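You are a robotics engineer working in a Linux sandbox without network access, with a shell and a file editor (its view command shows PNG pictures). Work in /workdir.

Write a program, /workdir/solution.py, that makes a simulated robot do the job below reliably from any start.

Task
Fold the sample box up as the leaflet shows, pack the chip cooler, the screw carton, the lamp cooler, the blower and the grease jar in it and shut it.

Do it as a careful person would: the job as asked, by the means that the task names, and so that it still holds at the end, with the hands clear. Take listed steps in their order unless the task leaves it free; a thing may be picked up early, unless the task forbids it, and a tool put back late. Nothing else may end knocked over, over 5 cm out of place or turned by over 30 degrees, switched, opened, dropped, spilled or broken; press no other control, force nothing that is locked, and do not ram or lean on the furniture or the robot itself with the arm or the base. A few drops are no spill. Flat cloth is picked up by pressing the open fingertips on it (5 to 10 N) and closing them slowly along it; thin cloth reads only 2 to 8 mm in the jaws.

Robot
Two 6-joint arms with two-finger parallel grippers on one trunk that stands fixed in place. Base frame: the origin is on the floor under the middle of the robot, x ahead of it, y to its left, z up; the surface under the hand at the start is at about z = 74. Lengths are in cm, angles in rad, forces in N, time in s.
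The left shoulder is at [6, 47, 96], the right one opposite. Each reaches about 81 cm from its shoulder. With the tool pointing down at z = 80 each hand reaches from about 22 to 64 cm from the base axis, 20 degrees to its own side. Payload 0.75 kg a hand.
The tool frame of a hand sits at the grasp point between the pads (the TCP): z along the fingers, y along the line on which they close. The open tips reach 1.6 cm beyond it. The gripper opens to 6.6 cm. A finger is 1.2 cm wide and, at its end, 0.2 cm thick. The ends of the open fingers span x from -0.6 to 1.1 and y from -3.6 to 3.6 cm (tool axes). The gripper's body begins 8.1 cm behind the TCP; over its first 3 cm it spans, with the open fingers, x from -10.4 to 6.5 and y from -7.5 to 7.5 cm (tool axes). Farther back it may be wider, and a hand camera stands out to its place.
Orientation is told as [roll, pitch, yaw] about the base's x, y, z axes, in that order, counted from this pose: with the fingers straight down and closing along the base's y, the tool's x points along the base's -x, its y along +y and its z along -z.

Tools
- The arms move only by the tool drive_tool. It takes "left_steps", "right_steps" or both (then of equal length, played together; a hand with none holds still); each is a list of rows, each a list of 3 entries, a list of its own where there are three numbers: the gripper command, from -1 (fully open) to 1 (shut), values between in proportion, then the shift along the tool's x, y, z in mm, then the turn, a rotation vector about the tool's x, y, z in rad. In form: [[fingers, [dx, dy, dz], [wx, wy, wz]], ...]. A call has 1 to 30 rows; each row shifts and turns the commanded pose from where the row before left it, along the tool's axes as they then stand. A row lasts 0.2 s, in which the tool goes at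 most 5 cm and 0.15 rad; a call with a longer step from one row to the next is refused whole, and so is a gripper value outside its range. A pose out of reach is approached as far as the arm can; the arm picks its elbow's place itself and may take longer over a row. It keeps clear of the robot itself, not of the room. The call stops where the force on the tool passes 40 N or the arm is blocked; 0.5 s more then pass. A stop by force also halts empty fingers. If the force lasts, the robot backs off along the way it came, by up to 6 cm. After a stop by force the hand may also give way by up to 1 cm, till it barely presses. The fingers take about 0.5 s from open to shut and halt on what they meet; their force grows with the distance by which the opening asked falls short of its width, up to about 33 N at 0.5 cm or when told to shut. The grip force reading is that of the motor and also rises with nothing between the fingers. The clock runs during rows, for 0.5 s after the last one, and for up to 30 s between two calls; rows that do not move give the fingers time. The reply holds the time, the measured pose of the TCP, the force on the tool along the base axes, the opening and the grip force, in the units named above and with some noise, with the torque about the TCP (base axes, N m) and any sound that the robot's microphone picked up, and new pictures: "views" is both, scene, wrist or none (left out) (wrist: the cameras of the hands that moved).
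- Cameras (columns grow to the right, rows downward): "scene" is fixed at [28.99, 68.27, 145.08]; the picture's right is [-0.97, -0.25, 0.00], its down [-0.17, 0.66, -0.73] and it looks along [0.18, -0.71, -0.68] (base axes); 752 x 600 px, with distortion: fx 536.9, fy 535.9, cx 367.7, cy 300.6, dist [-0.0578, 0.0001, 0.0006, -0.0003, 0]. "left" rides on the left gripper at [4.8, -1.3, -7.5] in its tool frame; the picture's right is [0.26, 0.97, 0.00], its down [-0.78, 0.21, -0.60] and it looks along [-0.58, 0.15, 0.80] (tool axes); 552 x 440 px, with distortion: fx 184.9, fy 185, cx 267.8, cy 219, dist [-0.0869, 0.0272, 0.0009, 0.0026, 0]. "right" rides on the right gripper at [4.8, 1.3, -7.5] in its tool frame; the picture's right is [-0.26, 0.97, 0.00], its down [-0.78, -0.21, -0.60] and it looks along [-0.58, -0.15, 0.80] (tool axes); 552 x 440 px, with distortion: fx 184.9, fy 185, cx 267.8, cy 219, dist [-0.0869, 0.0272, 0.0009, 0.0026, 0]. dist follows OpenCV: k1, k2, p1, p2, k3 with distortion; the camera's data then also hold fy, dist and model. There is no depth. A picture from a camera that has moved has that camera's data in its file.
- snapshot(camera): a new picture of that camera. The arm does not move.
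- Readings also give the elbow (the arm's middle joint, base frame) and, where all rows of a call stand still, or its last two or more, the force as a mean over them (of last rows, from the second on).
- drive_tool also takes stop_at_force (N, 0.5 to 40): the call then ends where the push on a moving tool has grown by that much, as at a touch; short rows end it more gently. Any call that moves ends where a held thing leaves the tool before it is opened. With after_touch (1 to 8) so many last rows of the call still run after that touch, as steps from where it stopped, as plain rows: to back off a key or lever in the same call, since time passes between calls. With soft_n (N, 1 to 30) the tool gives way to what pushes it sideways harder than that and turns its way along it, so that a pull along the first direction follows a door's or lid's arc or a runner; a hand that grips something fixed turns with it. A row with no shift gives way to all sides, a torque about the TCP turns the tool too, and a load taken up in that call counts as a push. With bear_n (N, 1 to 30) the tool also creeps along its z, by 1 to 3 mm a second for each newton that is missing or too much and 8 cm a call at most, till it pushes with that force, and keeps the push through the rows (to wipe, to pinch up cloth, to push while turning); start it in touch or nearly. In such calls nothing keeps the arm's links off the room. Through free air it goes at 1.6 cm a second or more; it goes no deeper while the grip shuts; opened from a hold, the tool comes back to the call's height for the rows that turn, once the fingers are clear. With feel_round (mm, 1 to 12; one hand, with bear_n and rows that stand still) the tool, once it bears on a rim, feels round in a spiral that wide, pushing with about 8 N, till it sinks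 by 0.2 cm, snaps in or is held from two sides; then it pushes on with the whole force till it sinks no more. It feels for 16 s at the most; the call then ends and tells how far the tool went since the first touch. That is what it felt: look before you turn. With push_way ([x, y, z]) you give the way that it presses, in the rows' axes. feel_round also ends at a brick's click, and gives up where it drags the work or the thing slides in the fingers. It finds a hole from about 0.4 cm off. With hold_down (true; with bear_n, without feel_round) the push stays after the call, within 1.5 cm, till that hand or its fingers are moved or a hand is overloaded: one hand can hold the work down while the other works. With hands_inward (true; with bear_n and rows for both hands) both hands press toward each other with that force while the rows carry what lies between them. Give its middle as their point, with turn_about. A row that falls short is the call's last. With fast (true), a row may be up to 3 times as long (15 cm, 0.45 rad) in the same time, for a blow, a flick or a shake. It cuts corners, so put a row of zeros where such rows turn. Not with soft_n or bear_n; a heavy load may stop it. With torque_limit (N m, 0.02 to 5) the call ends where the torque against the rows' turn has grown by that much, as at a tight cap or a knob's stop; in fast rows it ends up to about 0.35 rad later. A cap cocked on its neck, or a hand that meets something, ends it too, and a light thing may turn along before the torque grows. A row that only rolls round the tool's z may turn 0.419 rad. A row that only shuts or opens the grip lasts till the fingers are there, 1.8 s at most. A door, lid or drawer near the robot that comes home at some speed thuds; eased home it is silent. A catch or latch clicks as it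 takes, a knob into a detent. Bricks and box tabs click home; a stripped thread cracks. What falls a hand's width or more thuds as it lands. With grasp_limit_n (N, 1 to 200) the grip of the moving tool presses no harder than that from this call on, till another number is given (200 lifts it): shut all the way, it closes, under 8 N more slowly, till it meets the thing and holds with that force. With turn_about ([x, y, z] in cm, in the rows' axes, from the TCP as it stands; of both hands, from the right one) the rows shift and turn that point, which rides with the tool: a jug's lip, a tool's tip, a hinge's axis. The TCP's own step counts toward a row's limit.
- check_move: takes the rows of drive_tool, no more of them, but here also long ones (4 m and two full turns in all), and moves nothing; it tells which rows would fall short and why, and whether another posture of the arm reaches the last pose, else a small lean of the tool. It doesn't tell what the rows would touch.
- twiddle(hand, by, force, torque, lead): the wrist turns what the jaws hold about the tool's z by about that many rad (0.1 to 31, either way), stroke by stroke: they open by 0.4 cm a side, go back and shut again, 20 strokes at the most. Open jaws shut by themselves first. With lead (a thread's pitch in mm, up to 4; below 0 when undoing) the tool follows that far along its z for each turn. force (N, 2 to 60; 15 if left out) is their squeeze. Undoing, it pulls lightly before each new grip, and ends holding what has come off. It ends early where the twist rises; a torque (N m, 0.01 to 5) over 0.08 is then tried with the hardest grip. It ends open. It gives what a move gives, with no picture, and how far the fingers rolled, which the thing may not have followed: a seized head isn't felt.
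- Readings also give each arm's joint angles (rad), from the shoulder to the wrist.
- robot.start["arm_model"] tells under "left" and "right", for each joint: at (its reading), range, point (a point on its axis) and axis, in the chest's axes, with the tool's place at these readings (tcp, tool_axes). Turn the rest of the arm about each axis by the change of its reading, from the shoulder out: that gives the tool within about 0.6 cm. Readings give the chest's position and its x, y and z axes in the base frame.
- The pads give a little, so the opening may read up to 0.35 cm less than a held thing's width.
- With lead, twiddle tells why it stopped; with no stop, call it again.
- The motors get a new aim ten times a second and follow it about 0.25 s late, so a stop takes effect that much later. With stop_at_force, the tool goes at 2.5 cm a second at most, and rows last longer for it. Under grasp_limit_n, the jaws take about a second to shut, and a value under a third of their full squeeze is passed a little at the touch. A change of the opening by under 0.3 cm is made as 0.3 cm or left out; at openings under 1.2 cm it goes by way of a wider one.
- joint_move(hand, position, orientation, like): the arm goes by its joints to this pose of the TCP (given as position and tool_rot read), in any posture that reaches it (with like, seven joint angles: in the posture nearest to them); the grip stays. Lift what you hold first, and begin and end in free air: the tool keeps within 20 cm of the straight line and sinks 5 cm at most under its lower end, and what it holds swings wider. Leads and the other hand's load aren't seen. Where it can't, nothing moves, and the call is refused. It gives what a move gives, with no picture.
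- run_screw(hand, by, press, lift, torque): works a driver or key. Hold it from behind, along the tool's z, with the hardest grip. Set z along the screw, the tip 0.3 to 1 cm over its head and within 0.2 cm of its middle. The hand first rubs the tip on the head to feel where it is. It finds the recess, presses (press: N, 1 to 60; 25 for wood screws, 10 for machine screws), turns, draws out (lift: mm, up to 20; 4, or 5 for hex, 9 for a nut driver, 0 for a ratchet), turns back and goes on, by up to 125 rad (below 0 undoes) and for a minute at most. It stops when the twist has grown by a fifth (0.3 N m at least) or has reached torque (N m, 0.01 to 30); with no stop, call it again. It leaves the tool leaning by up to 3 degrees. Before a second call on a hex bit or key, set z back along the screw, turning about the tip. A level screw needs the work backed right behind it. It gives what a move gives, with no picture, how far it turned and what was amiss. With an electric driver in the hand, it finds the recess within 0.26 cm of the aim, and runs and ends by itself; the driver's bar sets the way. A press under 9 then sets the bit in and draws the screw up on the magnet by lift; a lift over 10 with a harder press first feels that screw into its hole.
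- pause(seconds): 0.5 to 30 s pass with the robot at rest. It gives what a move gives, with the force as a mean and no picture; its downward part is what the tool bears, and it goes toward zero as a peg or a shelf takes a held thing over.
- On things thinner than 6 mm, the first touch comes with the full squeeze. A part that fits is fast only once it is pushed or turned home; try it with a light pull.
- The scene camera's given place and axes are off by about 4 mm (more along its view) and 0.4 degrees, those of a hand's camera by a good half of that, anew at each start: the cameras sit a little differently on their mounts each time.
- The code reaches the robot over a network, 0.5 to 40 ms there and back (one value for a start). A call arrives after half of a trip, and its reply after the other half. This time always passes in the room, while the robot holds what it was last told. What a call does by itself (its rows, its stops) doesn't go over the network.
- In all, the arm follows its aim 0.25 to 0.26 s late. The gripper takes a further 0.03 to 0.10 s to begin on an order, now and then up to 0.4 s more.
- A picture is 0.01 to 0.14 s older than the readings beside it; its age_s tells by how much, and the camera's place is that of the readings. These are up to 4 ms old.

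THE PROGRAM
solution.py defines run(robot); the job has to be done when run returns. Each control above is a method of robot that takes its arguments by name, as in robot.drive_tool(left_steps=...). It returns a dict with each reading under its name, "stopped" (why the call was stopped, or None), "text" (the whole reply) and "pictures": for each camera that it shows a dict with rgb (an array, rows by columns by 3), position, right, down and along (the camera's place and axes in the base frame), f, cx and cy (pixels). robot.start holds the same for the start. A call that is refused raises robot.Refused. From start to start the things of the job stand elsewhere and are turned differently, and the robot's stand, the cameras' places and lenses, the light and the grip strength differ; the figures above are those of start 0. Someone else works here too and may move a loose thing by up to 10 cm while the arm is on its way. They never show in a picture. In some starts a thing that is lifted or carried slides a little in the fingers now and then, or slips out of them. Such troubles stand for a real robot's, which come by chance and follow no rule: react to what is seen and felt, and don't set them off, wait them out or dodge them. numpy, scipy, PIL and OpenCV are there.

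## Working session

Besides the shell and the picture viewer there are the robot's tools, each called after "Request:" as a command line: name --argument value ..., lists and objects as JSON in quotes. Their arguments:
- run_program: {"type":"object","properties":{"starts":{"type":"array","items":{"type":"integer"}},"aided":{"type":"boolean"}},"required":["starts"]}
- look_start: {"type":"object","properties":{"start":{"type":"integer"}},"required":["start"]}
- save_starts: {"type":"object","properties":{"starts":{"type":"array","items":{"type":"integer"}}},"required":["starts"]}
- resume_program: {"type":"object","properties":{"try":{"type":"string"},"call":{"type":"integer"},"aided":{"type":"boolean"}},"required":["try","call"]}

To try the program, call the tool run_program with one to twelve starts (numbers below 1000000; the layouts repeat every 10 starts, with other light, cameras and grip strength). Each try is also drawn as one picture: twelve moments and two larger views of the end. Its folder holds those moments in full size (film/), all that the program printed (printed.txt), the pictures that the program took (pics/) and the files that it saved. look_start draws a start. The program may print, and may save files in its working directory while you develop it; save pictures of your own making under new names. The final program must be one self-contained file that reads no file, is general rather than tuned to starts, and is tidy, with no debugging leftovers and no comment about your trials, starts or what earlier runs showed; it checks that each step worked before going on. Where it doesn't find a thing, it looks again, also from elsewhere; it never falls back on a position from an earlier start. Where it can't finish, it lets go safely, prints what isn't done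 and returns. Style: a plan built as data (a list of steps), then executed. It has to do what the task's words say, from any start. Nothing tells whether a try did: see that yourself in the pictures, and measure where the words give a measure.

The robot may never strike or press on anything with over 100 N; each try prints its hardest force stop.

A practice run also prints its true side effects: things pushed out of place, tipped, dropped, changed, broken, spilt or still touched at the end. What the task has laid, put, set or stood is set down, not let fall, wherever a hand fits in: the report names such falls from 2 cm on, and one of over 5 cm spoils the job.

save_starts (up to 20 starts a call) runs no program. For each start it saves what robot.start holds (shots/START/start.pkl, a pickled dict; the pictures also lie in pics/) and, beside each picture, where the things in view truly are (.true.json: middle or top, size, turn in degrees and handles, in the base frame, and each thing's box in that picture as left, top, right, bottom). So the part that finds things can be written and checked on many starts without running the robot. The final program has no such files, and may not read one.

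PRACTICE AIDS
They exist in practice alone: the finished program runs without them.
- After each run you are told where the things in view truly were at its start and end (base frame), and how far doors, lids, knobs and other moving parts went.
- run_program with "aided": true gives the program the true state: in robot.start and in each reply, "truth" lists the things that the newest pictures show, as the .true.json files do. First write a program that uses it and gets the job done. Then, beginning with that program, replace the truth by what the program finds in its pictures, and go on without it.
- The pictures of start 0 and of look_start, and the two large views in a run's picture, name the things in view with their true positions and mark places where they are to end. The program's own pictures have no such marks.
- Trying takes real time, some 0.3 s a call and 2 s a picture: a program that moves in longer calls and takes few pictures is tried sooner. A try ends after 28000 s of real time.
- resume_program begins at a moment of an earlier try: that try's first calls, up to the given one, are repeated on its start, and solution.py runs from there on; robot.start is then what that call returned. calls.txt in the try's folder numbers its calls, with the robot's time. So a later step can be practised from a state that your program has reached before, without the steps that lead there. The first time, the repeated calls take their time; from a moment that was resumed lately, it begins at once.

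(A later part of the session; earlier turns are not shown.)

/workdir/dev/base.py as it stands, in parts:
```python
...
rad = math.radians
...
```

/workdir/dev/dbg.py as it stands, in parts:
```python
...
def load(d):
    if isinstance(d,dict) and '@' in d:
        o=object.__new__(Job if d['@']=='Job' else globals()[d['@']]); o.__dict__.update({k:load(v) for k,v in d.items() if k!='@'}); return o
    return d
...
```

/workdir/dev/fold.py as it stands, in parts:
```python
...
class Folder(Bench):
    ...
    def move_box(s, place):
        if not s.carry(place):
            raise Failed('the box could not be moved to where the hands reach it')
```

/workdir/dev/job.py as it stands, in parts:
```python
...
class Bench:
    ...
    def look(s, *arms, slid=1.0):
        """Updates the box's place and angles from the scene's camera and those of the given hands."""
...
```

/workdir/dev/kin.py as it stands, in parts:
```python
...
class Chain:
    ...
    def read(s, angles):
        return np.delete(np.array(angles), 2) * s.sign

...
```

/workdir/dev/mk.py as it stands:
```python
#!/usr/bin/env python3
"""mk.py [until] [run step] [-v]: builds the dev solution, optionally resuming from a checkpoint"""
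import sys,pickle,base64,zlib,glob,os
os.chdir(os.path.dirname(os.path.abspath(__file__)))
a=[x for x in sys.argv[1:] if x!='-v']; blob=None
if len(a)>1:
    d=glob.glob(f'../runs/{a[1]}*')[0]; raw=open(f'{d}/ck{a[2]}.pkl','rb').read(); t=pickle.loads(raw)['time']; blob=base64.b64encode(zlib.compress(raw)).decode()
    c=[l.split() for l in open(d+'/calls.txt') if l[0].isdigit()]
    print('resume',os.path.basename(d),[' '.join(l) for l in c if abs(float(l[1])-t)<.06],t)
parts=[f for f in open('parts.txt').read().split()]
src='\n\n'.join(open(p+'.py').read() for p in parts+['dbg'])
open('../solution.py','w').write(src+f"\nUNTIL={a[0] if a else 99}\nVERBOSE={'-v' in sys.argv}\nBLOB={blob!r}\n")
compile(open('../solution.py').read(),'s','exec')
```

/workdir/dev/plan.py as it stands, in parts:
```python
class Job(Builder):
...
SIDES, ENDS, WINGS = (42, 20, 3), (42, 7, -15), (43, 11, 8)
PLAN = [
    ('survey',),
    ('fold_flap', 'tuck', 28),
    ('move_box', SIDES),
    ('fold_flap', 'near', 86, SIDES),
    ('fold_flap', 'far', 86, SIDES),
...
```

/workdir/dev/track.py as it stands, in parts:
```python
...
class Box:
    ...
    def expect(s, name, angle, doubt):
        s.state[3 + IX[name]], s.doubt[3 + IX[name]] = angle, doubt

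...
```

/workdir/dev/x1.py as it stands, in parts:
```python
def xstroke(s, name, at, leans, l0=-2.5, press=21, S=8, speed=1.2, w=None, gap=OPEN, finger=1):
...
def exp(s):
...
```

```bash
cd /workdir/dev; cat job.py fold.py plan.py
```

```text
class Failed(Exception):
    pass


class Bench:
    """The robot at its table: getting about, calibrating and keeping track of the box."""

    def __init__(s, robot):
        s.rig = Rig(robot)
        s.left, s.right = s.rig.left, s.rig.right
        s.box, s.scene, s.loose = None, None, np.array([[0, 0, 0.0]])

    def other(s, arm):
        return s.right if arm is s.left else s.left

    def things(s, without=()):
        return np.vstack([skin(s.box.frames(), without), s.loose]) if s.box else s.loose

    def go(s, arm, goal, width=None, margin=1.5, **options):
        """Takes a hand to a pose through free air, by way of higher poses where the direct way isn't clear."""
        if arm.unsure:
            s.rig.settle(arm)
        things, start, best = s.things(), arm.aim, (-np.inf, None)
        gaps = {arm.width, arm.width if width is None else width}
        inward = unit(arm.chain.S - start[:3, 3]) * [1, 1, 0]
        for h, back in ((0, 0), (5, 0), (10, 0), (16, 0), (10, 10), (20, 12)):
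            via = [pose(T[:3, :3], raised(T, h)[:3, 3] + back * inward) for T in (start, goal)] if h else []
            q = [arm.q_aim] + [arm.joints(T, None)[0] for T in via + [goal]]
            path = []
            for a, b in zip(q, q[1:]):
                n = 1 + int(span(arm.true(a), arm.true(b), 4.0) + 2 * np.abs(b - a).max())
                path += list(np.linspace(a, b, n + 1)[1:])
            room = [min(clearance(arm, c, g, things, s.other(arm)) for g in gaps) for c in path]
            worth = min(room) - min(margin, room[-1] - 0.1, clearance(arm, q[0], arm.width, things, s.other(arm)) - 0.1)
            if worth > best[0]:
                best = worth, path
            if worth >= 0:
                break
        if best[0] < -0.5:
            note('tight way', round(best[0], 1))
        return s.rig.move({arm: [arm.true(c) for c in best[1]]}, **{'speed': 4.0, 'free': True, 'width': width, **options})

    def park(s, arm, **options):
        return s.go(arm, tip_pose(frame(lean(0, 0), [0, 1, 0]), [33, 44 * arm.side, 96]), **options)

    def view(s, camera):
        """A picture from a hand's camera or the scene's, placed as calibrated."""
        arm = s.rig.arms.get(camera)
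        view = View(s.rig.robot.snapshot(camera=camera)['pictures'][camera], arm)
        if arm:
            view.T = arm.now @ view.seat @ arm.mount
        elif s.scene is not None:
            view.T = s.scene
        return view

    def survey_poses(s, arm, count):
        """Easy poses over the blank that differ as much as may be in their joint angles."""
        rng, options = np.random.default_rng(1), []
        for p in rng.uniform([-12, 5 * arm.side - 13, 6, -180, 0, -180], [12, 5 * arm.side + 13 + 8 * (arm.side > 0), 12, 180, 40, 180], (700, 6)):
            T = tip_pose(frame(lean(p[3], p[4]), lean(p[5], 90)), xf(s.box.pose, p[:3]))
            ahead = units(xf(inv(T), xf(s.box.pose, FLAT)) - [4.8, 0, -7.5])
            if strain(arm, T) < 0.4 and np.sum((ahead[:, 2] > 0.6) & (ahead[:, 0] > -0.55)) > 80:
                options.append((T, arm.joints(T, None)[0] * [3, 3, 3, 1.5, 2, 1]))
        chosen = [options[0]]
        while len(chosen) < count:
            chosen.append(max(options, key=lambda o: min(np.linalg.norm(o[1] - c[1]) for c in chosen)))
        return [T for T, q in sorted(chosen, key=lambda o: o[1][5])]

    def survey(s):
        """Finds the flat blank and, by looking at it from many poses, how the arms differ from their readings."""
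        for arm in (s.left, s.right):
            s.park(arm, width=OPEN)
        for attempt in range(4):
            s.scene, s.box = None, None
            scene = s.view('scene')
            s.box = Box(find_blank(scene))
            first = sight_blank(scene, s.box.pose, 0.005)
            if not first:
                continue
            sights, fingers = [(scene, *first)], []
            for arm in (s.right, s.left):
                views = []
                for T in s.survey_poses(arm, 8):
                    s.go(arm, T, margin=3, rest=1)
                    views.append(s.view(arm.hand))
                    seen = sight_blank(views[-1], s.box.pose, 0.1)
                    sights += [(views[-1], *seen)] if seen else []
                fingers.append((views[0], sight_fingers(views)))
                s.park(arm)
            last = sight_blank(s.view('scene'), s.box.pose, 0.005)
            still = last and np.abs(xf(last[0] @ inv(first[0]), FLAT) - FLAT)[:, :2].max() < 0.4
            note('survey', [sum(v.arm is a for v, *_ in sights) for a in (s.left, s.right)], still)
            if still and all(sum(v.arm is a for v, *_ in sights) >= 5 for a in (s.left, s.right)):
                s.box = Box(calibrate([s.left, s.right], sights, fingers, s.box.state[:3]))
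                s.scene = s.box.pose @ first[0]
                return
        raise Failed('the flat box was not found')

    def look(s, *arms, slid=1.0):
        """Updates the box's place and angles from the scene's camera and those of the given hands."""
        sights = [Sight(s.view(c)) for c in ['scene'] + [a.hand for a in arms]]
        before, tries = (s.box.state.copy(), s.box.doubt.copy()), []
        for doubt, shift in [(slid, (0, 0))] + [(3.0, (x, y)) for x in (0, -6, 6) for y in (0, -6, 6)]:
            s.box.state, s.box.doubt = before[0].copy(), before[1].copy()
            s.box.state[:2] += shift
            count, share = s.box.fit(sights, doubt)
            tries.append((count, share, s.box.state, s.box.doubt))
            if share > 0.75 and count > 120:
                break
        count, share, s.box.state, s.box.doubt = max(tries, key=lambda t: t[0])
        seen(s, sights, count, share, len(tries))
        return share
# flap: (its width, the stretch of its crease where the free edge runs straight)
FLAPS = {'near': (WALL, -6.5, 6.5), 'far': (WALL, -6.5, 6.5), 'near_wing': (4.32, 20.0, 26.5), 'far_wing': (4.32, 20.0, 26.5),
         'tuck': (4.3, -6.5, 6.5), 'inner': (4.98, -2.5, 2.5)}
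FLIPS = (1, -1)
LEAN = 40
FLOOR = CARD / 2


def gap_for(width, angle, u, lean):
    """The opening at which jaws astride a crease hold its flap at this angle."""
    a, p = rad(angle), rad(lean)
    along, normal, closing = np.array([[math.cos(a), math.sin(a)], [math.sin(a), -math.cos(a)], [math.cos(p), math.sin(p)]])
    tip = np.array([u, FLOOR + 0.2 * max(0.0, closing[1])])
    if angle < 90 + lean:
        return (width * along + CARD / 2 * normal - tip) @ closing
    return (CARD / 2 - tip @ normal) / (closing @ normal)


def bend_for(rest):
    """How far a crease has to be bent so that it springs back to this angle."""
    return 15 + rest / 0.6


def rest_after(bend):
    return 0.6 * (bend - 15)


class Folder(Bench):
    """Folds the flaps that one hand can manage, and moves the box to where that hand works well."""

    def stance(s, arm, name, stations):
        """Where along a crease, and which way round, the jaws best go through these (u, lean, gap) stations."""
        F, (_, lo, hi), things = s.box.frames(), FLAPS[name], s.things([name])

        def cost(at, flip):
            H = crease(F, name, at)
            return sum(strain(arm, astride(H, u, 0.1, lean, gap, flip), things) for u, lean, gap in stations) + \
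                0.01 * (at - (lo + hi) / 2) ** 2 + 0.05 * abs(arm.joints(astride(H, 0, 0, 0, OPEN, flip), None)[0][5] - arm.q[5])
        at, flip = min(((at, flip) for at in np.linspace(lo, hi, 7) for flip in FLIPS), key=lambda c: cost(*c))
        note('stance', name, round(at, 1), flip, round(cost(at, flip), 1))
        return at, flip

    def fold_flap(s, name, rest, place=None):
        """Bends a flap up, stroke by stroke, until it stays at the wanted angle."""
        arm, extra, reached, stance = s.left, 0, 0, None
        for stroke in range(16):
            if place and np.abs(s.box.state[:3] - place).max() > 4 and s.carry(place):
                stance = None
            stance = stance or s.stance(arm, name, [(-1.5, -2.5, OPEN), (-1.5, 30, 5), (-4.2, LEAN, 1.5)][:2 + (rest > 30)])
            s.go(arm, astride(crease(s.box.frames(), name, stance[0]), -3, 9, 0, OPEN, stance[1]), width=OPEN, rest=1)
            s.look(arm)
            angle, H = max(0.0, s.box[name]), crease(s.box.frames(), name, stance[0])
            if angle > rest - 3:
                return
            extra += (rest - angle) / 0.6 * (reached >= bend_for(rest))
            if angle < 26:
                reached = s.lift_stroke(arm, name, H, stance[1], angle)
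            else:
                reached = s.over_stroke(arm, name, H, stance[1], angle, min(bend_for(rest) + extra, 172))
            s.let_go(arm, H, stance[1])
            s.box.expect(name, max(angle, rest_after(reached)), 5 if reached < 25 else 15)
        raise Failed(f'the {name} flap does not stay up')

    def pin(s, arm, H, flip, u, force):
        """Sets the open jaws down astride a flap and presses the card on the table inside its crease."""
        s.rig.move({arm: astride(H, u, 1.0, -2.5, OPEN, flip)}, free=True)
        arm.finger = -flip
        s.rig.move({arm: astride(H, u, FLOOR, -2.5, OPEN, flip)}, speed=0.4)
        return not s.rig.move({arm: [astride(H, u, 0.1, -2.5, OPEN, flip)] * 2}, push={arm: [0, 0, -force]})['stopped']

    def lift_stroke(s, arm, name, H, flip, angle):
        """The outer finger takes a flat flap's edge up by friction as the hand leans; returns the bend reached."""
        width, reached = FLAPS[name][0], angle
        edge = gap_for(width, angle, 0, 0)
        u = -0.3 if name == 'inner' else max(edge + 0.4 - OPEN, -1.9)
        if not s.pin(arm, H, flip, u, 19 if angle < 4 else 16):
            return reached
        s.rig.move({arm: astride(H, u, 0.1, -2.5, edge - u, flip)}, width=0, grasp_limit_n=8, rest=4)
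        for lean in (16, 25, 34):
            r = s.rig.move({arm: astride(H, u, 0.1, lean, arm.gap - 0.1, flip)}, speed=1.2, push={arm: [0, 0, -17 if lean < 20 else -14]})
            tell(s, arm, H, flip, 'lift')
            if r['stopped'] or arm.gap < gap_for(width, angle + 1.5 * lean, u, lean) - 0.9:
                return max(reached, 20)
            reached = angle + 1.4 * lean
        return reached

    def over_stroke(s, arm, name, H, flip, angle, bend):
        """The closing jaws take a raised flap on over the pinning fingertip; returns the bend reached."""
        width = FLAPS[name][0]
        u = max(gap_for(width, angle, 0, 0) + 0.4 - OPEN, -4.4)
        bend = min(bend, np.interp(-u, [2.6, 3.8], [125, 172]))
        if not s.pin(arm, H, flip, u, 14):
            return angle
        angles = np.linspace(angle, bend, 2 + int((bend - angle) / 7))[1:]
        leans = np.clip(angles - max(angle, 56) - 4, -2.5, LEAN)
        gaps = [min(OPEN, gap_for(width, a, u, p)) for a, p in zip(angles, leans)]
        r = s.rig.move({arm: [astride(H, u, 0.1, p, g, flip) for p, g in zip(leans, gaps)]}, width=gaps, speed=1.6, grasp_limit_n=200, rest=1)
        tell(s, arm, H, flip, f'over {bend:.0f} u{u:.1f} want gap {gaps[-1]:.2f}')
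        return (angle + bend) / 2 if r['stopped'] else bend

    def let_go(s, arm, H, flip):
        """Takes the press off, opens the jaws about the inner fingertip and rights the hand."""
        T = inv(H) @ arm.now
        u, lean = xf(T, [TIP[0], -flip * arm.gap / 2, TIP[2]])[0], math.degrees(math.atan2(T[0, 2], -T[2, 2]))
        s.rig.move({arm: astride(H, u, 0.1, lean, arm.gap, flip)}, push={arm: [0, 0, -7]})
        arm.width, gaps = arm.gap, list(np.linspace(arm.gap, OPEN, 3)[1:])
        s.rig.move({arm: [astride(H, u, 0.1, lean, g, flip) for g in gaps]}, width=gaps, grasp_limit_n=200, push={arm: [0, 0, 0]})
        arm.finger = 0
        s.rig.move({arm: [backed(arm.aim, 2), astride(H, u, 8, 0, OPEN, flip)]}, speed=2.5)

    def carry(s, place):
        """Takes the box by a standing flap and draws it over the table to a place; False if no flap stands."""
        arm, handles = s.left, [n for n in FLAPS if s.box[n] > 24 and n != 'inner']

        def grip(name, at, flip):
            a, lean = rad(s.box[name]), np.clip(s.box[name] - 90, -25, 5)
            R = ry(-rad(lean)) @ frame([0, 0, -1], [flip, 0, 0])
            return crease(s.box.frames(), name, at) @ tip_pose(R, 1.8 * np.array([math.cos(rad(90 + lean)), 0, math.sin(rad(90 + lean))]))

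        def cost(option):
            T = grip(*option)
            return strain(arm, T) + strain(arm, box_pose(*place) @ inv(s.box.pose) @ T) + 0.002 * (option[1] - np.mean(FLAPS[option[0]][1:])) ** 2
        for attempt in range(3 if handles else 0):
            if np.abs(s.box.state[:3] - place).max() < 1.5:
                return True
            best = min([(n, at, flip) for n in handles for at in np.linspace(*FLAPS[n][1:], 5) for flip in FLIPS], key=cost)
            s.go(arm, backed(grip(*best), 7), width=OPEN, rest=1)
            s.look(arm)
            shift, T = box_pose(*place) @ inv(s.box.pose), grip(*best)
            note('carry', best, round(cost(best), 1))
            s.rig.move({arm: T}, speed=1.5)
            s.rig.move({arm: [T] * 6}, width=np.linspace(5.5, 0, 6), grasp_limit_n=200, rest=1)
            s.rig.move({arm: [raised(T, 0.5), raised(shift @ T, 0.5), shift @ T]}, speed=2.0, rest=1)
            s.rig.move({arm: shift @ T}, width=OPEN, rest=1)
            s.rig.move({arm: backed(shift @ T, 7)}, rest=1)
            s.box.state[:3] = place
            s.box.expect(best[0], max(s.box[best[0]], rest_after(65)), 8)
            s.look(arm, slid=2.0)
        return bool(handles) and np.abs(s.box.state[:3] - place).max() < 3

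    def move_box(s, place):
        if not s.carry(place):
            raise Failed('the box could not be moved to where the hands reach it')
class Job(Builder):
    pass


SIDES, ENDS, WINGS = (42, 20, 3), (42, 7, -15), (43, 11, 8)
PLAN = [
    ('survey',),
    ('fold_flap', 'tuck', 28),
    ('move_box', SIDES),
    ('fold_flap', 'near', 86, SIDES),
    ('fold_flap', 'far', 86, SIDES),
    ('fold_flap', 'inner', 22, SIDES),
    ('move_box', ENDS),
    ('fold_ears', 'front', 70),
    ('fold_ears', 'back', 70),
    ('roll_front',),
    ('move_box', WINGS),
    ('fold_flap', 'near_wing', 91, WINGS),
    ('fold_flap', 'far_wing', 91, WINGS),
]
```

```bash
cd /workdir/dev; cat walls.py dbg.py x1.py n; ls ../runs | tail -5
```

```text
class Builder(Folder):
    """The folds for which one hand holds the box down while the other works."""

    def slants(s, arm, at, tilts):
        """Ways of pointing a hand at a place, from about the side of its shoulder."""
        azimuth = math.degrees(math.atan2(*(at - arm.chain.S)[1::-1]))
        return [frame(lean(azimuth + turn, tilt), lean(azimuth + turn + roll, 90))
                for tilt in tilts for turn in (-50, -25, 0, 25, 50) for roll in (0, 45, 90, 135, 180, 225, 270, 315)]

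    def hold(s, arm, y, work):
        """Presses the box's floor on the table with shut fingertips, clear of the other hand's poses."""
        other, things = s.other(arm), s.things(['base'])
        swept = np.vstack([np.vstack([xf(T, hand_points(other.side)), arm_line(other, other.joints(T, None)[0])]) for T in work])

        def cost(T):
            return strain(arm, T, things) + short_of(body_gap(T, arm.side, swept), 6, 1.5) + short_of(finger_gap(T, 0, things), 1.5, 0.7) + \
                short_of(cdist(arm_line(arm, arm.joints(T, None)[0]), swept).min(), 10, 2) + 3 * (1 + T[2, 2])
        spots = xf(s.box.pose, [[x, y, FLOOR] for x in (-2, 1)])
        T = min((tip_pose(R, p) for p in spots for R in s.slants(arm, p, (10, 22, 34))), key=cost)
        note('hold', arm.hand, round(cost(T), 1), 'tilt', round(math.degrees(math.acos(-T[2, 2]))))
        T = inv(s.box.pose) @ T
        s.go(arm, raised(s.box.pose @ T, 8), width=0, rest=1)
        s.look(arm)
        T = s.box.pose @ T
        T = raised(T, 0.5 * abs(T[2, 0]) + 0.2 * abs(T[2, 1]))
        s.rig.move({arm: raised(T, 1.0)}, free=True)
        s.rig.move({arm: T}, speed=0.4)
        s.rig.move({arm: [T] * 3}, push={arm: [0, 0, -16]})
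        where(s, arm, 'held')

    def unhold(s, arm):
        s.rig.move({arm: [arm.aim] * 2}, push={arm: [0, 0, 0]})
        s.rig.move({arm: raised(arm.aim, 8)})

    def ear_sweep(s, name, R, first, last):
        """Tool poses that take a fingertip round with an ear's outer face."""
        spot = np.sign(np.mean(OUTLINES[IX[name]], 0)) * [HX + 3.2, 12.7]
        return [tip_pose(R, xf(s.box.frames(**{name: a})[IX[name]], [*spot, -0.8])) for a in np.linspace(first, last, 2 + int(abs(last - first) / 20))]

    def fold_ears(s, end, rest):
        """Turns in the two ears at one end of the box."""
        arm, names, ways = s.right if end == 'front' else s.left, ['far_' + end, 'near_' + end], {}
        inward = s.box.pose[:3, 1] * (1 if end == 'front' else -1)
        for name in names:
            things, spots = s.things([name]), [T[:3, 3] for T in s.ear_sweep(name, np.eye(3), -15, 130)[::2]]

            def cost(R):
                poses = [tip_pose(R, p + TIP) for p in spots]
                return sum(strain(arm, T, things) + short_of(finger_gap(T, 0, things), 1.0, 0.5) for T in poses) + \
                    strain(arm, backed(poses[0], 7)) + 6 * abs(R[:, 2] @ s.box.pose[:3, 0]) + 2 * short_of(R[:, 2] @ inward, 0.55, 0.3)
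            ways[name] = min(s.slants(arm, spots[1], (25, 35, 45)), key=cost)
            note('ear', name, round(cost(ways[name]), 1), np.round(s.box.pose[:3, :3].T @ ways[name], 1).T.tolist())
        s.hold(s.other(arm), 5.0 if end == 'front' else -5.0, [T for n in names for T in s.ear_sweep(n, ways[n], -15, 130)[::2]])
        for name in names:
            bend = bend_for(rest) - 5
            for attempt in range(4):
                path = s.ear_sweep(name, ways[name], s.box[name] - 18, bend)
                s.go(arm, backed(path[0], 6), width=0)
                s.rig.move({arm: path}, speed=1.2)
                where(s, arm, name)
                back = s.ear_sweep(name, ways[name], bend, rest - 20)
                s.rig.move({arm: back + [raised(back[-1], 7)]}, speed=2.5, rest=1)
                s.box.expect(name, rest, 20)
                s.box.expect(PANELS[name][0], s.box[PANELS[name][0]], 4)
                s.look(arm, slid=0.5)
                if s.box[name] > rest - 10:
                    break
                bend = min(bend + 12, 155)
            else:
                raise Failed(f'the {name} ear does not stay in')
        s.unhold(s.other(arm))

    def pinch_path(s, at, flip):
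        """Tool poses that hold the inner wall by its faces and so stand the front wall up."""
        path = []
        for t in np.linspace(0, 1, 7):
            front, lean = s.box['front'] + t * (90 - s.box['front']), -35 + 30 * t
            F = s.box.frames(front=front, rim=(90 + lean - front) / 2 * t)
            H = crease(F, 'front', at)
            apex = xf(inv(H), crease(F, 'inner', at)[:3, 3])
            R = ry(-rad(lean)) @ frame([0, 0, -1], [flip, 0, 0])
            path.append(H @ tip_pose(R, apex - 2.8 * R[:, 2]))
        return path

    def roll_path(s, at, flip, front):
        """Poses and openings that push the front wall upright with one finger and roll the inner wall over with the other."""
        H = crease(s.box.frames(), 'front', at)
        stations = [(4.4 * math.cos(rad(a)) + 0.3, 4.4 * math.sin(rad(a)) - 0.4, -42, 0) for a in np.linspace(front - 18, 85, 5)]
        stations += [(0.15, 4.0, -42, 0), (0.15, 4.0, -42, 2.0), (0.15, 4.0, -38, 3.6), (0.15, 3.8, -28, 4.6), (0.15, 3.4, -18, 4.8),
                     (0.15, 2.8, -10, 4.4), (0.15, 2.2, -6, 3.4), (0.15, 1.8, -4, 2.2), (0.15, 1.6, -2, 1.0)]
        return [astride(H, u, w, lean, gap, flip, 1) for u, w, lean, gap in stations], [p[3] for p in stations]

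    def roll_front(s):
        """Stands the front wall up and rolls the inner wall over the ears until its tabs click home."""
        arm, things = s.right, s.things(['front', 'rim', 'inner'])

        def cost(option):
            return sum(strain(arm, T, things) for T in s.pinch_path(*option)[::3] + s.roll_path(*option, 45)[0][::3]) + 0.02 * option[0] ** 2
        option = min([(at, flip) for at in (-4, -2, 0, 2) for flip in FLIPS], key=cost)
        note('front', option, round(cost(option), 1))
        s.hold(s.left, 5.5, s.pinch_path(*option)[::3] + s.roll_path(*option, 45)[0][::3])
        s.go(arm, backed(s.pinch_path(*option)[0], 7), width=5.6, rest=1)
        s.look(arm, slid=0.5)
        path = s.pinch_path(*option)
        s.rig.move({arm: path[0]}, speed=1.2)
        where(s, arm, 'open')
        s.rig.move({arm: path[:1] * 6}, width=np.linspace(4.5, 0, 6), grasp_limit_n=200)
        where(s, arm, 'pinched')
        s.rig.move({arm: path}, speed=1.0)
        where(s, arm, 'up')
        s.rig.move({arm: path[4]}, speed=1.5)
        s.rig.move({arm: path[4]}, width=OPEN, rest=1)
        s.rig.move({arm: backed(path[4], 8)}, rest=1)
        for name, angle in (('front', 45), ('rim', 0), ('inner', 20)):
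            s.box.expect(name, angle, 12)
        s.look(arm, slid=0.5)
        path, gaps = s.roll_path(*option, s.box['front'])
        s.go(arm, backed(path[0], 5), width=0)
        s.rig.move({arm: path[:6]}, width=gaps[:6], speed=1.0)
        where(s, arm, 'upright')
        for T, g in zip(path[6:], gaps[6:]):
            s.rig.move({arm: T}, width=[g], speed=1.0, views='both' if g in (4.6, 3.4) else None)
            where(s, arm, 'roll')
        s.rig.move({arm: path[-1]}, width=0, rest=2)
        where(s, arm, 'shut')
        s.rig.move({arm: path[-1]}, width=4, rest=2)
        s.rig.move({arm: backed(path[-1], 8)}, rest=1)
        for name in ('front', 'rim', 'inner'):
            s.box.expect(name, 90, 3)
        s.look(arm, slid=0.5)
        s.unhold(s.left)
import pickle,base64,zlib
TN={'near':'left side','far':'right side','near_front':'left front ear','far_front':'right front ear','near_back':'left back ear','far_back':'right back ear','front':'front wall','rim':'wall top','inner':'inner wall','back':'back wall','lid':'lid','near_wing':'left lid wing','far_wing':'right lid wing','tuck':'lid flap'}
TQ=np.zeros(15); TB=[0,0,0]; SHOTS=[]; BENCH=[]
def tq(r):
    for t in r.get('truth',[]):
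        if t['name']=='sample box': TB[:]=[*t['centre'][:2],t['yaw']]
        for k,v in TN.items():
            if t['name']=='sample box '+v: TQ[IX[k]]=t['now']
    return TQ
SH=dict(zip(NAMES,'B n f nF fF nB fB F R I K L nW fW T'.split()))
def angles(q): return ' '.join(f"{SH[n]}{v:.0f}" for n,v in zip(NAMES,q) if abs(v)>1)
LINES=[]
def note(*a):
    line=f"{BENCH[0].rig.last['time_s']:.0f} "+' '.join(map(str,a)); LINES.append(line)

def seen(s,sights,count,share,tries):
    q=tq(s.rig.robot.lasttruth); b=s.box.state
    note(f"look#{len(SHOTS)} {count} {share:.2f}{'' if tries==1 else ' x%d'%tries} {np.round(b[:3],1)} {angles(b[3:])} | d{np.round(b[:3]-TB,1)} {angles(q)}")
    SHOTS.append(dict(state=b.copy(),doubt=s.box.doubt.copy(),truth=(list(TB),q.copy()),views=[dict(png=cv2.imencode('.png',v.view.rgb)[1],T=v.view.T,K=v.view.K,d=v.view.d) for v in sights]))
def tell(s,a,H,flip,tag):
    T=inv(H)@a.now; i,o=[xf(T,[.38,k*flip*a.gap/2,1.6])[::2] for k in(-1,1)]; r=s.rig.last
    note(f"{tag} {np.round(i,1)} {np.round(o,1)} gap{a.gap} g{r[a.hand+'_grip_force']} F{np.round(a.force)}",angles(tq(r)),np.round(TB,1),'STOP' if r['stopped'] else '')
def torques(s,a,tag):
    r=s.rig.last; J=a.chain.jacobian(a.q); tau=J[:3].T@a.force/100+J[3:].T@np.array(r[a.hand+'_torque']); qc=a.chain.ik(a.cmd,a.q)[0]
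    note(tag,'tau',np.round(tau,2),'K*dq',np.round((a.q-qc)*a.STIFF,2),'g',np.round(a.weight(a.q)[1:5],1),'way',a.way,'lever',np.round(J[2,1:3]),'err',np.round((a.q-a.q_aim)*1e3))
def where(s,a,tag):
    r=s.rig.last; B=inv(s.box.pose)
    note(f"{tag} {a.hand[0]} tip{np.round(xf(B@a.now,TIP),1)} err{np.round(xf(B@a.now,TIP)-xf(B@a.aim,TIP),1)} gap{a.gap} g{r[a.hand+'_grip_force']} F{np.round(a.force)}",angles(tq(r)),np.round(TB,1),'STOP' if r['stopped'] else '',s.rig.sounds or ''); s.rig.sounds=[]
class Spy:
    def __init__(s,robot): s.robot=robot; s.start=robot.start; s.Refused=robot.Refused; s.lasttruth={}
    def __getattr__(s,k):
        f=getattr(s.robot,k)
        def call(**kw):
            r=f(**kw)
            if 'truth' in r: s.lasttruth=r; tq(r)
            if r.get('stopped'): note('STOP',r['stopped'][:90])
            return r
        return call
def dump(o):
    if isinstance(o,(Arm,Rig,Bench,Box,Chain)): return {'@':type(o).__name__,**{k:dump(v) for k,v in o.__dict__.items() if k not in('robot','last','left','right','arms')}}
    return o
def checkpoint(s,k):
    pickle.dump(dict(step=k,time=s.rig.last['time_s'],bench=dump(s),arms={h:dump(a) for h,a in s.rig.arms.items()},TQ=TQ,TB=TB),open(f'ck{k}.pkl','wb'))
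def load(d):
    if isinstance(d,dict) and '@' in d:
        o=object.__new__(Job if d['@']=='Job' else globals()[d['@']]); o.__dict__.update({k:load(v) for k,v in d.items() if k!='@'}); return o
    return d
def restore(robot,blob):
    c=pickle.loads(zlib.decompress(base64.b64decode(blob))); s=load(c['bench']); g=s.rig
    g.robot,g.last,g.arms=robot,robot.start,{h:load(a) for h,a in c['arms'].items()}
    s.left,s.right=g.left,g.right=g.arms['left'],g.arms['right']; TQ[:]=c['TQ']; TB[:]=c['TB']
    for a in g.arms.values(): a.update(robot.start); a.finger=0; a.unsure=bool(np.abs(a.push).sum()==0 and (a.width>6 or a.now[2,3]>84))
    return s,c['step']
def run(robot):
    np.set_printoptions(suppress=True,linewidth=200)
    robot=Spy(robot)
    s,k0=restore(robot,BLOB) if BLOB else (Job(robot),0)
    BENCH[:]=[s]; SHOTS.clear(); LINES.clear()
    try:
        for k,(name,*args) in list(enumerate(PLAN))[k0:UNTIL]:
            note('==',k,name,*args); getattr(s,name)(*args); checkpoint(s,k+1)
    except Failed as e: print('FAILED',e)
    finally:
        pickle.dump(SHOTS,open('shots.pkl','wb')); open('notes.txt','w').write('\n'.join(LINES)+'\n')
        if VERBOSE: print('\n'.join(LINES[-3:]))
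def xstroke(s, name, at, leans, l0=-2.5, press=21, S=8, speed=1.2, w=None, gap=OPEN, finger=1):
    arm=s.left; w=w or FLAPS[name][0]; u=w+.4-gap
    flip=min(FLIPS,key=lambda f:strain(arm,astride(crease(s.box.frames(), name, at), u, 0, 10, gap, f))+0.05*abs(arm.joints(astride(crease(s.box.frames(), name, at), 0, 0, 0, OPEN, f), None)[0][5] - arm.q[5]))
    s.go(arm, astride(crease(s.box.frames(), name, at), -3, 9, 0, OPEN, flip), width=gap, rest=1)
    s.look(arm); H=crease(s.box.frames(), name, at); note('--',name,at,flip,l0,'press',press,'S',S,round(s.box[name]))
    s.rig.move({arm: astride(H, u, 1.0, l0, gap, flip)}, free=True)
    s.rig.move({arm: [astride(H, u, FLOOR+.05, l0, gap, flip),astride(H, u-.6, FLOOR+.05, l0, gap, flip)]}, speed=0.4); u-=.6; arm.finger=-flip*finger
    s.rig.move({arm: [astride(H, u, 0.1, l0, gap, flip)] * 2}, push={arm: [0, 0, -press]})
    s.rig.move({arm: astride(H, u, 0.1, l0, gap-.1, flip)}, width=0, grasp_limit_n=S); tell(s, arm, H, flip, f'closed')
    arm.finger=-flip
    for lean in leans:
        s.rig.move({arm: astride(H, u, 0.1, lean, arm.gap, flip)}, speed=speed,push={arm:[0,0,-18]})
        tell(s, arm, H, flip, f'lift{lean}')
        if arm.gap<gap-1.1: break
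    s.let_go(arm,H,flip); s.box.expect(name,3,8)
def exp(s):
    s.move_box(SIDES); L=[7,13,22]
    xstroke(s,'inner',0,L,gap=5.8)
    xstroke(s,'inner',0,L,gap=5.8,S=11,l0=-3.5)
    xstroke(s,'far_wing',22,L)
    xstroke(s,'far_wing',22,L,S=11,l0=-3.5)
    s.move_box((43,20,25))
    xstroke(s,'far',0,L,l0=-3.5)
    xstroke(s,'far',0,L,S=11,l0=-3.5)
    xstroke(s,'far_back',12.5,L,w=5.87,S=6,l0=-3)
Job.exp=exp
PLAN[4]=('exp',)
#!/bin/bash
# prints notes of the latest (or given) run
d=$(ls -d /workdir/runs/${1:-}* | tail -1); echo $d; cut -c1-${W:-190} $d/notes.txt | sed 's/np.float64//g; s/  */ /g; s/\[ /[/g; s/ \]/]/g; s/stopped in row/row/; s/: the force on the tool passed its limit at 40 N.*//'
037_start1
038_start1
039_start1
040_start1
041_start1
```

View /workdir/start0/pics/000_scene.png

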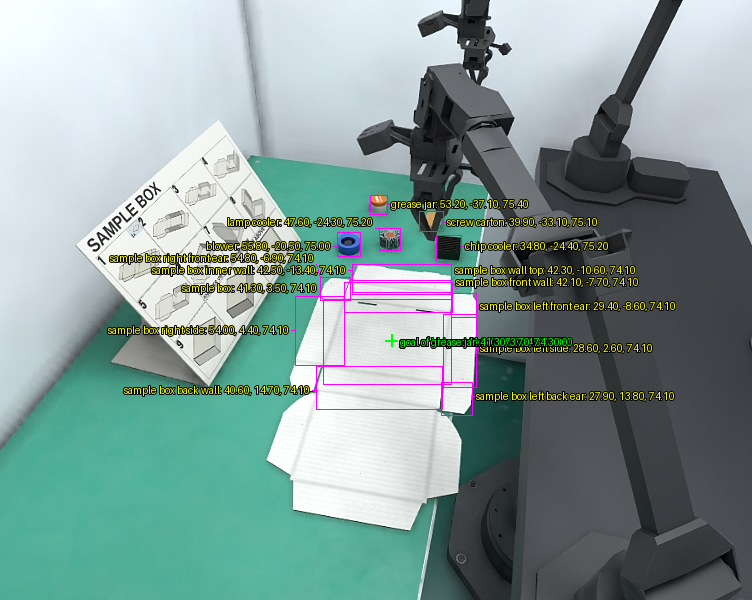

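```bash
cd /workdir/dev; W=130 ./n 041 | grep -v look; W=130 ./n 039 | grep -v look | head -40; cat kin.py | head -30
```

```text
/workdir/runs/041_start1
268 == 4 exp
270 carry ('near', (0.0), -1) 0.0
283 -- inner 0 1 -2.5 press 21 S 8 0
290 closed [-1. 0.2] [4.8 0.1] gap5.76 g6.5 F[17. -15. 16.] n83 nF-8 nB-8 T35 [42.3 20.6 3.] 
292 lift7 [-1.1 0.2] [4.6 0.9] gap5.72 g7.3 F[16. -18. 10.] n83 nF-8 nB-8 R5 I5 T35 [42.3 20.7 3.] 
292 lift13 [-1.2 0.2] [4.4 1.4] gap5.68 g6.4 F[14. -18. 10.] n83 nF-8 nB-8 R8 I8 T35 [42.3 20.8 3.] 
294 lift22 [-1.2 0.2] [2. 1.4] gap3.46 g0.0 F[3. -2. 13.] n83 nF-8 nB-8 T35 [42.3 20.9 2.] 
298 -- inner 0 1 -3.5 press 21 S 11 0
306 closed [-0.7 0.2] [5. 0.] gap5.68 g9.8 F[15. -14. 13.] n83 nF-8 nB-8 T35 [42.3 21.1 2.] 
307 lift7 [-0.9 0.2] [4.7 0.9] gap5.62 g10.3 F[15. -18. 10.] n83 nF-8 nB-8 R6 I5 T35 [42.3 21.2 2.] 
308 lift13 [-1. 0.2] [4.4 1.4] gap5.51 g9.6 F[14. -18. 9.] n83 nF-8 nB-8 R8 I8 T35 [42.3 21.4 1.] 
310 lift22 [-0.7 0.2] [1.1 0.8] gap1.84 g0.0 F[-3. 5. 10.] n83 nF-8 nB-8 T35 [42.4 21.4 1.] 
318 -- far_wing 22 1 -2.5 press 21 S 8 0
328 closed [-2.3 0.] [4.2 -0.2] gap6.55 g7.1 F[10. 1. 30.] n83 nF-8 nB-8 T35 [42.4 22.1 2.] 
329 lift7 [-2.4 0.1] [4. 0.9] gap6.48 g6.4 F[17. 1. 8.] n83 nF-8 nB-8 fW14 T35 [42.4 22.1 2.] 
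331 lift13 [-2.5 0.1] [3.7 1.5] gap6.38 g7.5 F[16. 0. 8.] n83 nF-8 nB-8 fW22 T35 [42.3 22.1 2.] 
333 lift22 [-2.4 0.2] [0.7 1.2] gap3.21 g0.6 F[1. -1. 4.] n83 nF-8 nB-8 fW6 T35 [42.3 22.1 2.] 
338 -- far_wing 22 1 -3.5 press 21 S 11 5
348 closed [-1.8 0.] [4.2 -0.2] gap6.1 g9.9 F[1. -0. 24.] n83 nF-8 nB-8 fW6 T35 [42.3 22.1 2.] 
349 lift7 [-2.5 0.1] [3.4 0.9] gap5.85 g9.6 F[19. -1. 7.] n83 nF-8 nB-8 fW19 T35 [41.8 22. 2.] 
350 lift13 [-2.6 0.2] [2.4 1.2] gap5.11 g4.5 F[13. 1. 6.] n83 nF-8 nB-8 fW21 T35 [41.1 21.9 3.] 
357 carry ('near', (0.0), -1) 0.0
372 -- far 0 1 -3.5 press 21 S 8 0
382 closed [-1.5 0.1] [4.9 -0.2] gap6.46 g5.6 F[10. -5. 29.] n83 nF-8 nB-8 fW8 T35 [43.3 20. 25.] 
384 lift7 [-1.4 0.2] [2.9 0.6] gap4.33 g0.6 F[-1. -2. 6.] n83 nF-8 nB-8 fW8 T35 [43.2 20. 25.] 
388 -- far 0 1 -3.5 press 21 S 11 0
398 closed [-1.3 0.1] [5. -0.2] gap6.37 g9.4 F[7. -5. 28.] n83 nF-8 nB-8 fW8 T35 [43.2 19.9 25.] 
400 lift7 [-1.3 0.1] [2.9 0.6] gap4.24 g1.8 F[2. -4. 15.] n83 nF-8 nB-8 fW8 T35 [43. 19.9 25.] 
407 -- far_back 12.5 1 -3 press 21 S 6 0
417 closed [-0.7 0.] [5.7 -0.2] gap6.46 g4.1 F[4. -1. 25.] n83 nF-8 nB-8 fW8 T35 [42.8 19.8 25.] 
418 lift7 [-0.7 0.1] [5.6 0.9] gap6.4 g7.4 F[-5. 4. 20.] n83 nF-8 nB-8 fB11 fW8 T35 [42.8 19.8 25.] 
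419 lift13 [-0.7 0.1] [5.5 1.5] gap6.38 g6.2 F[-8. 7. 20.] n83 nF-8 nB-8 fB16 fW8 T35 [42.8 19.8 25.] 
420 lift22 [-0.8 0.1] [5.1 2.4] gap6.33 g5.3 F[-10. 11. 23.] n83 nF-8 nB-8 fB25 fW8 T35 [42.8 19.8 25.] 
/workdir/runs/039_start1
268 == 4 exp
270 carry ('near', (0.0), -1) 0.0
281 -- 4.3 1 -2.5 [4, 8, 11, 14, 17, 20, 25] press 22 S 8 1.2 0
284 snug [-1.9 0.2] [4.7 -0.1] gap6.57 g1.0 F[18. -8. -4.] n83 nF-8 nB-8 T35 [41.8 20.4 3.] 
292 closed [-1.9 0.1] [4.7 -0.1] gap6.54 g5.8 F[6. -3. 31.] n83 nF-8 nB-8 T35 [41.8 20.4 3.] 
293 lift4 f=7.9 0.6 0.1 [0.002 0.004 -0.007 -0.003 0.006 -0.] [-1.9 0.1] [4.6 0.6] gap6.5 g7.2 F[18. -7. 12.] n83 f8 nF-8 n
294 lift8 f=12.8 0.6 0.1 [0.005 0.003 -0.007 -0.013 0.005 0.009] [-1.9 0.1] [4.5 1.] gap6.46 g6.1 F[20. -9. 11.] n83 f13 nF-
296 lift11 f=0.0 0.6 0.1 [-0.003 -0.003 0.014 -0.02 0.018 -0.002] [-2. 0.1] [2.3 0.8] gap4.39 g0.6 F[6. -4. 17.] n83 nF-8 nB
300 -- 4.3 1 -2.5 [16, 25] press 22 S 8 1.2 0
304 snug [-1.8 0.2] [4.7 -0.1] gap6.59 g0.1 F[19. -7. -5.] n83 nF-8 nB-8 T35 [41.1 20.4 3.] 
311 closed [-1.8 0.1] [4.7 -0.2] gap6.55 g6.7 F[6. -2. 28.] n83 nF-8 nB-8 T35 [41.1 20.4 3.] 
314 lift16 f=0.0 0.6 0.1 [-0.006 -0.002 0.016 -0.029 0.024 -0.005] [-2. 0.1] [1.6 1.] gap3.74 g1.6 F[1. -3. 17.] n83 nF-8 nB
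318 -- 4.3 1 -2.5 [16, 25] press 22 S 12 1.2 0
321 snug [-1.8 0.2] [4.7 -0.1] gap6.59 g0.0 F[17. -8. -4.] n83 nF-8 nB-8 T35 [40.4 20.4 4.] 
329 closed [-1.8 0.1] [4.7 -0.1] gap6.54 g12.4 F[9. -5. 31.] n83 nF-8 nB-8 T35 [40.4 20.4 4.] 
331 lift16 f=0.2 0.6 0.1 [-0.009 -0.002 0.02 -0.035 0.023 -0.005] [-1.7 0.1] [0.8 0.7] gap2.56 g1.3 F[-0. -2. 8.] n83 nF-8 nB
335 -- 4.3 1 -2.5 [4, 8, 11, 14, 17, 20, 25] press 22 S 5 1.2 0
339 snug [-1.8 0.2] [4.8 -0.1] gap6.59 g0.8 F[17. -7. -5.] n83 nF-8 nB-8 T35 [39.9 20.3 4.] 
346 closed [-1.8 0.1] [4.8 -0.1] gap6.57 g5.1 F[8. -3. 30.] n83 nF-8 nB-8 T35 [39.9 20.3 4.] 
347 lift4 f=8.6 0.6 0.1 [0.003 0. -0.001 -0.002 -0.009 0.001] [-1.8 0.1] [4.7 0.6] gap6.54 g4.0 F[18. -9. 10.] n83 f9 nF-8 
348 lift8 f=0.0 0.6 0.1 [-0.004 -0.001 0.006 -0.009 0.015 -0.005] [-1.9 0.1] [3.1 0.7] gap5.0 g0.1 F[6. -5. 16.] n83 nF-8 nB-8
350 lift11 f=0.0 0.6 0.1 [-0.004 -0.004 0.014 -0.022 0.013 -0.006] [-1.9 0.1] [0.8 0.6] gap2.75 g0.7 F[2. -4. 17.] n83 nF-8 nB
def rz(a):
    c, s = math.cos(a), math.sin(a)
    return np.array([[c, -s, 0], [s, c, 0], [0, 0, 1.0]])


def ry(a):
    c, s = math.cos(a), math.sin(a)
    return np.array([[c, 0, s], [0, 1.0, 0], [-s, 0, c]])


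def wrap(a):
    return (a + math.pi) % (2 * math.pi) - math.pi


class Chain:
    """Kinematics of one arm: waist, shoulder, elbow, forearm roll, wrist pitch, wrist roll."""
    CRANK = 0.196

    def __init__(s, start, hand):
        m = start['arm_model'][hand]
        P = np.array(m['point'])
        s.S = P[1] + [0, 0, round(start['chest position'][2], 1)]
        s.L = [np.linalg.norm(P[3] - P[1]), np.linalg.norm(P[5] - P[3]), np.linalg.norm(np.array(m['tcp']) - P[5])]
        k = math.copysign(1, m['axis'][0][2])
        s.sign = np.array([k, 1, 1, k, 1, k])
        s.range = np.sort(np.delete(np.array(m['range']), 2, 0) * s.sign[:, None], 1)

    def read(s, angles):
        return np.delete(np.array(angles), 2) * s.sign
```

```bash
cd /workdir; ls runs/041_start1 runs/041_start1/pics | head -50; python3 -c "
import pickle
r=pickle.load(open('shots/1/start.pkl','rb'))
for j in r['arm_model']['left']['joints'] if 'joints' in r['arm_model']['left'] else r['arm_model']['left'].items(): print(j)
"
```

```text
runs/041_start1:
calls.txt
ck5.pkl
film
film.png
notes.txt
pics
printed.txt
shots.pkl
solution.py

runs/041_start1/pics:
204_scene.json
204_scene.png
207_scene.json
207_scene.png
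208_left.json
208_left.png
214_scene.json
214_scene.png
215_left.json
215_left.png
217_scene.json
217_scene.png
218_left.json
218_left.png
231_scene.json
231_scene.png
232_left.json
232_left.png
245_scene.json
245_scene.png
246_left.json
246_left.png
259_scene.json
259_scene.png
260_left.json
260_left.png
272_scene.json
272_scene.png
273_left.json
273_left.png
279_scene.json
279_scene.png
280_left.json
280_left.png
282_scene.json
282_scene.png
283_left.json
283_left.png
('at', [1.10881, 0.68399, 0.00017, 0.56252, 0.00157, 1.91148, 1.10671])
('range', [[-3.05433, 3.05433], [-1.81514, 1.22173], [0.0, 0.0], [0.03491, 3.10669], [-3.05433, 3.05433], [-1.8326, 2.19911], [-3.05433, 3.05433]])
('point', [[6.0, 47.0, -4.8], [6.0, 47.0, 0.0], [6.0, 47.0, 0.0], [16.51, 25.9, 19.49], [24.96, 8.93, 25.86], [29.18, 0.44, 29.05], [29.09, 0.59, 18.58]])
('axis', [[0.0, 0.0, -1.0], [0.8952, 0.4457, 0.0], [0.0, 0.0, 0.0], [0.8952, 0.4457, 0.0], [-0.4225, 0.8485, -0.3186], [0.8954, 0.4453, -0.0015], [0.0087, -0.0141, 0.9999]])
('slides', [False, False, False, False, False, False, False])
('tcp', [29.02, 0.73, 9.08])
('tool_axes', [[-1.0, 0.0018, 0.0079], [0.0019, 0.9999, 0.0141], [-0.0079, 0.0141, -0.9999]])
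```

```bash
cd /workdir/dev; python3 - <<'E'
s=open('x1.py').read()
s=s[:s.index('def exp')]+'''def exp(s):
    s.move_box(SIDES); L=[10,22,34]
    xstroke(s,'far_back',12.5,L+[42],w=5.87,S=6,l0=-3)
    s.box.expect('far_back',18,10)
    xstroke(s,'far',10.4,L,w=4.93,S=12,l0=-2.5)
    s.box.expect('far',18,10);s.box.expect('far_back',25,15)
    s.look(s.left)
    xstroke(s,'far',4,L,w=5.12*math.cos(rad(s.box['far'])),S=10,l0=-2.5)
    s.look(s.left)
Job.exp=exp
PLAN[4]=('exp',)
'''
s=s.replace("if arm.gap<gap-1.1: break","if arm.gap<gap-1.1-lean/30: break")
open('x1.py','w').write(s)
E
./mk.py 5 027 4
```

```text
resume 027_start1 ['168 267.8 s drive_tool', '169 267.8 s snapshot'] 267.8
```

Request:
resume_program --try "027_start1" --call 169 --aided true

```text
start 1: the program ran to its end; ended at 343 s after 53 calls; force stops 0; side effects: none; picture: runs/042_start1/film.png
truly, at the start (base frame, cm): sample box middle [42.0, 3.9, 74.1], turned 13.0 degrees; chip cooler middle [36.5, -21.9, 75.2], turned -65.0 degrees; sample box inside top [42.0, 4.0, 74.3], turned 13.0 degrees; screw carton middle [42.6, -34.2, 75.1], turned -107.0 degrees; lamp cooler middle [46.3, -25.4, 75.2], turned -98.0 degrees; blower middle [60.3, -19.6, 75.0], turned -125.0 degrees; grease jar middle [57.0, -35.9, 75.4], turned -105.0 degrees; sample box left side middle [29.6, 1.0, 74.1], turned to 0.0 degrees (shut 90.0, open 0.0); sample box left back ear middle [27.1, 11.9, 74.1], turned to 0.0 degrees (shut 90.0, open 0.0); sample box left front ear middle [32.1, -9.9, 74.1], turned to -0.0 degrees (shut 90.0, open 0.0); sample box back wall middle [39.5, 14.8, 74.1], turned to -0.0 degrees (shut 90.0, open 0.0); sample box front wall middle [44.5, -7.1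, 74.1], turned to -0.0 degrees (shut 90.0, open 0.0); sample box wall top middle [45.2, -9.9, 74.1], turned to -0.0 degrees (shut 90.0, open 0.0); sample box left lid wing middle [25.6, 23.0, 74.1], turned to 0.0 degrees (shut 90.0, open 0.0); sample box inner wall middle [45.8, -12.6, 74.1], turned to -0.0 degrees (shut 90.0, open 0.0); sample box lid middle [37.1, 25.3, 74.1], turned to -0.0 degrees (shut 90.0, open 0.0)
truly, at the end (base frame, cm): sample box middle [40.0, 19.8, 74.1], turned 6.0 degrees; chip cooler middle [36.5, -22.4, 75.2], turned -69.0 degrees; sample box inside top [40.0, 20.0, 74.3], turned 6.0 degrees; screw carton middle [42.6, -34.2, 75.1], turned -107.0 degrees; lamp cooler middle [46.3, -25.4, 75.2], turned -98.0 degrees; blower middle [60.3, -19.6, 75.0], turned -125.0 degrees; grease jar middle [57.0, -35.9, 75.4], turned -105.0 degrees; sample box right side middle [52.6, 21.2, 74.3], turned to 3.6 degrees (shut 90.0, open 0.0); sample box right back ear middle [51.4, 32.2, 74.8], turned to 10.2 degrees (shut 90.0, open 0.0); sample box back wall middle [38.8, 31.0, 74.1], turned to 0.0 degrees (shut 90.0, open 0.0); sample box right front ear middle [53.8, 10.0, 74.3], turned to 0.3 degrees (shut 90.0, open 0.0); sample box right lid wing middle [49.2, 43.2, 74.2], turned to 0.1 degrees (shut 90.0, open 0.0); sample box front wall middle [41.2, 8.6, 74.2], turned to 0.1 degrees (shut 90.0, open 0.0); sample box lid middle [37.6, 41.6, 74.1], turned to -0.0 degrees (shut 90.0, open 0.0); sample box wall top middle [41.5, 5.8, 74.2], turned to 0.0 degrees (shut 90.0, open 0.0); sample box left side middle [29.6, 18.7, 76.7], turned to 82.5 degrees (shut 90.0, open 0.0)
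truly, parts that move: sample box left side turns from 90 (shut) to 0 (open) degrees: 0 at the start, 0 to 84.1 on the way, 82.5 at the end; sample box left back ear turns from 90 (shut) to 0 (open) degrees: 0 at the start, -8.3 to 0 on the way, -8.3 at the end; sample box left front ear turns from 90 (shut) to 0 (open) degrees: -0 at the start, -8.3 to -0 on the way, -8.3 at the end; sample box back wall turns from 90 (shut) to 0 (open) degrees: -0 at the start, -0 to 1.3 on the way, 0 at the end; sample box front wall turns from 90 (shut) to 0 (open) degrees: -0 at the start, -0 to 0.1 on the way, 0.1 at the end; sample box wall top turns from 90 (shut) to 0 (open) degrees: -0 at the start, -0 to -0 on the way, 0 at the end; sample box left lid wing turns from 90 (shut) to 0 (open) degrees: 0 at the start, 0 to 0.1 on the way, 0.1 at the end; sample box inner wall turns from 90 (shut) to 0 (open) degrees: -0 at the start, -0 to -0 on the way, 0 at the end
```

```bash
cd /workdir/dev; W=150 ./n
```

```text
/workdir/runs/042_start1
268 == 4 exp
270 look#0 331 0.76 [45.9 20.4 8.7] n84 T35 | d[-0.4 -0. -0.3] n83 nF-8 nB-8 T35
270 carry ('near', (0.0), -1) 0.0
278 look#1 310 0.80 [42. 20.3 3.5] n84 T35 | d[-0.3 -0.1 0.5] n83 nF-8 nB-8 T35
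283 look#2 513 0.93 [42. 20.4 3.5] n84 T35 | d[-0.3 0. 0.5] n83 nF-8 nB-8 T35
283 -- far_back 12.5 1 -3 press 21 S 6 0
293 closed [-0.6 0.1] [5.8 -0.1] gap6.37 g7.1 F[7. -6. 28.] n83 nF-8 nB-8 T35 [42.3 20.4 3.] 
294 lift10 [-0.6 0.1] [5.6 1.2] gap6.31 g6.0 F[-8. 7. 20.] n83 nF-8 nB-8 fB12 T35 [42.3 20.4 3.] 
295 lift22 [-0.7 0.2] [5.2 2.3] gap6.23 g4.0 F[-9. 13. 22.] n83 nF-8 nB-8 fB23 T35 [42.4 20.3 4.] 
297 lift34 [-0.8 0.2] [4.6 3.2] gap6.16 g6.3 F[-10. 19. 27.] n83 nF-8 nB-8 fB34 T35 [42.4 20.3 4.] 
298 lift42 [-0.9 0.2] [1.7 2.] gap3.17 g0.1 F[17. 0. 19.] n83 nF-8 nB-8 fB12 T35 [42.3 20.2 4.] 
307 look#3 499 0.78 [42.1 20.1 3.6] n84 fB12 T36 | d[-0.3 0. -0.4] n83 nF-8 nB-8 fB12 T35
307 -- far 10.4 -1 -2.5 press 21 S 12 0
317 closed [-1.7 0.1] [4.8 -0.2] gap6.54 g13.0 F[9. -4. 29.] n83 nF-8 nB-8 fB13 T35 [42.4 20.1 4.] 
318 lift10 [-1.8 0.1] [4.5 1.2] gap6.42 g9.8 F[20. -7. 9.] n83 f15 nF-8 nB-8 fB18 K1 T35 [42.4 20.1 4.] 
320 lift22 [-1.3 -0.1] [1. 0.7] gap2.38 g0.3 F[-0. -0. 3.] n83 f3 nF-8 nB-8 fB9 T35 [41.2 20.1 6.] 
324 look#4 432 0.93 [40.6 19.8 5.6] n82 f4 fB10 T36 | d[-0.3 -0. 0.6] n83 f3 nF-8 nB-8 fB10 T35
325 look#5 477 0.80 [40.6 19.8 5.6] n83 f2 fB10 T36 | d[-0.3 0. 0.6] n83 f3 nF-8 nB-8 fB10 T35
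325 -- far 4 -1 -2.5 press 21 S 10 2
335 closed [-1.5 0.1] [5. -0.1] gap6.5 g10.4 F[-0. -1. 28.] n83 f4 nF-8 nB-8 fB10 T35 [40.9 19.8 5.] 
337 lift10 [-1.6 0.1] [4.3 1.2] gap6.06 g8.1 F[17. -8. 8.] n83 f16 nF-8 nB-8 fB10 T35 [40.4 19.9 6.] 
339 lift22 [-1.5 0.2] [1.6 1.3] gap3.33 g0.1 F[3. -3. 7.] n82 f4 nF-8 nB-8 fB10 T35 [40.2 19.9 6.] 
343 look#6 388 0.92 [39.7 19.8 6.3] n83 f2 fB10 T36 | d[-0.3 -0. 0.3] n82 f4 nF-8 nB-8 fB10 T35
```

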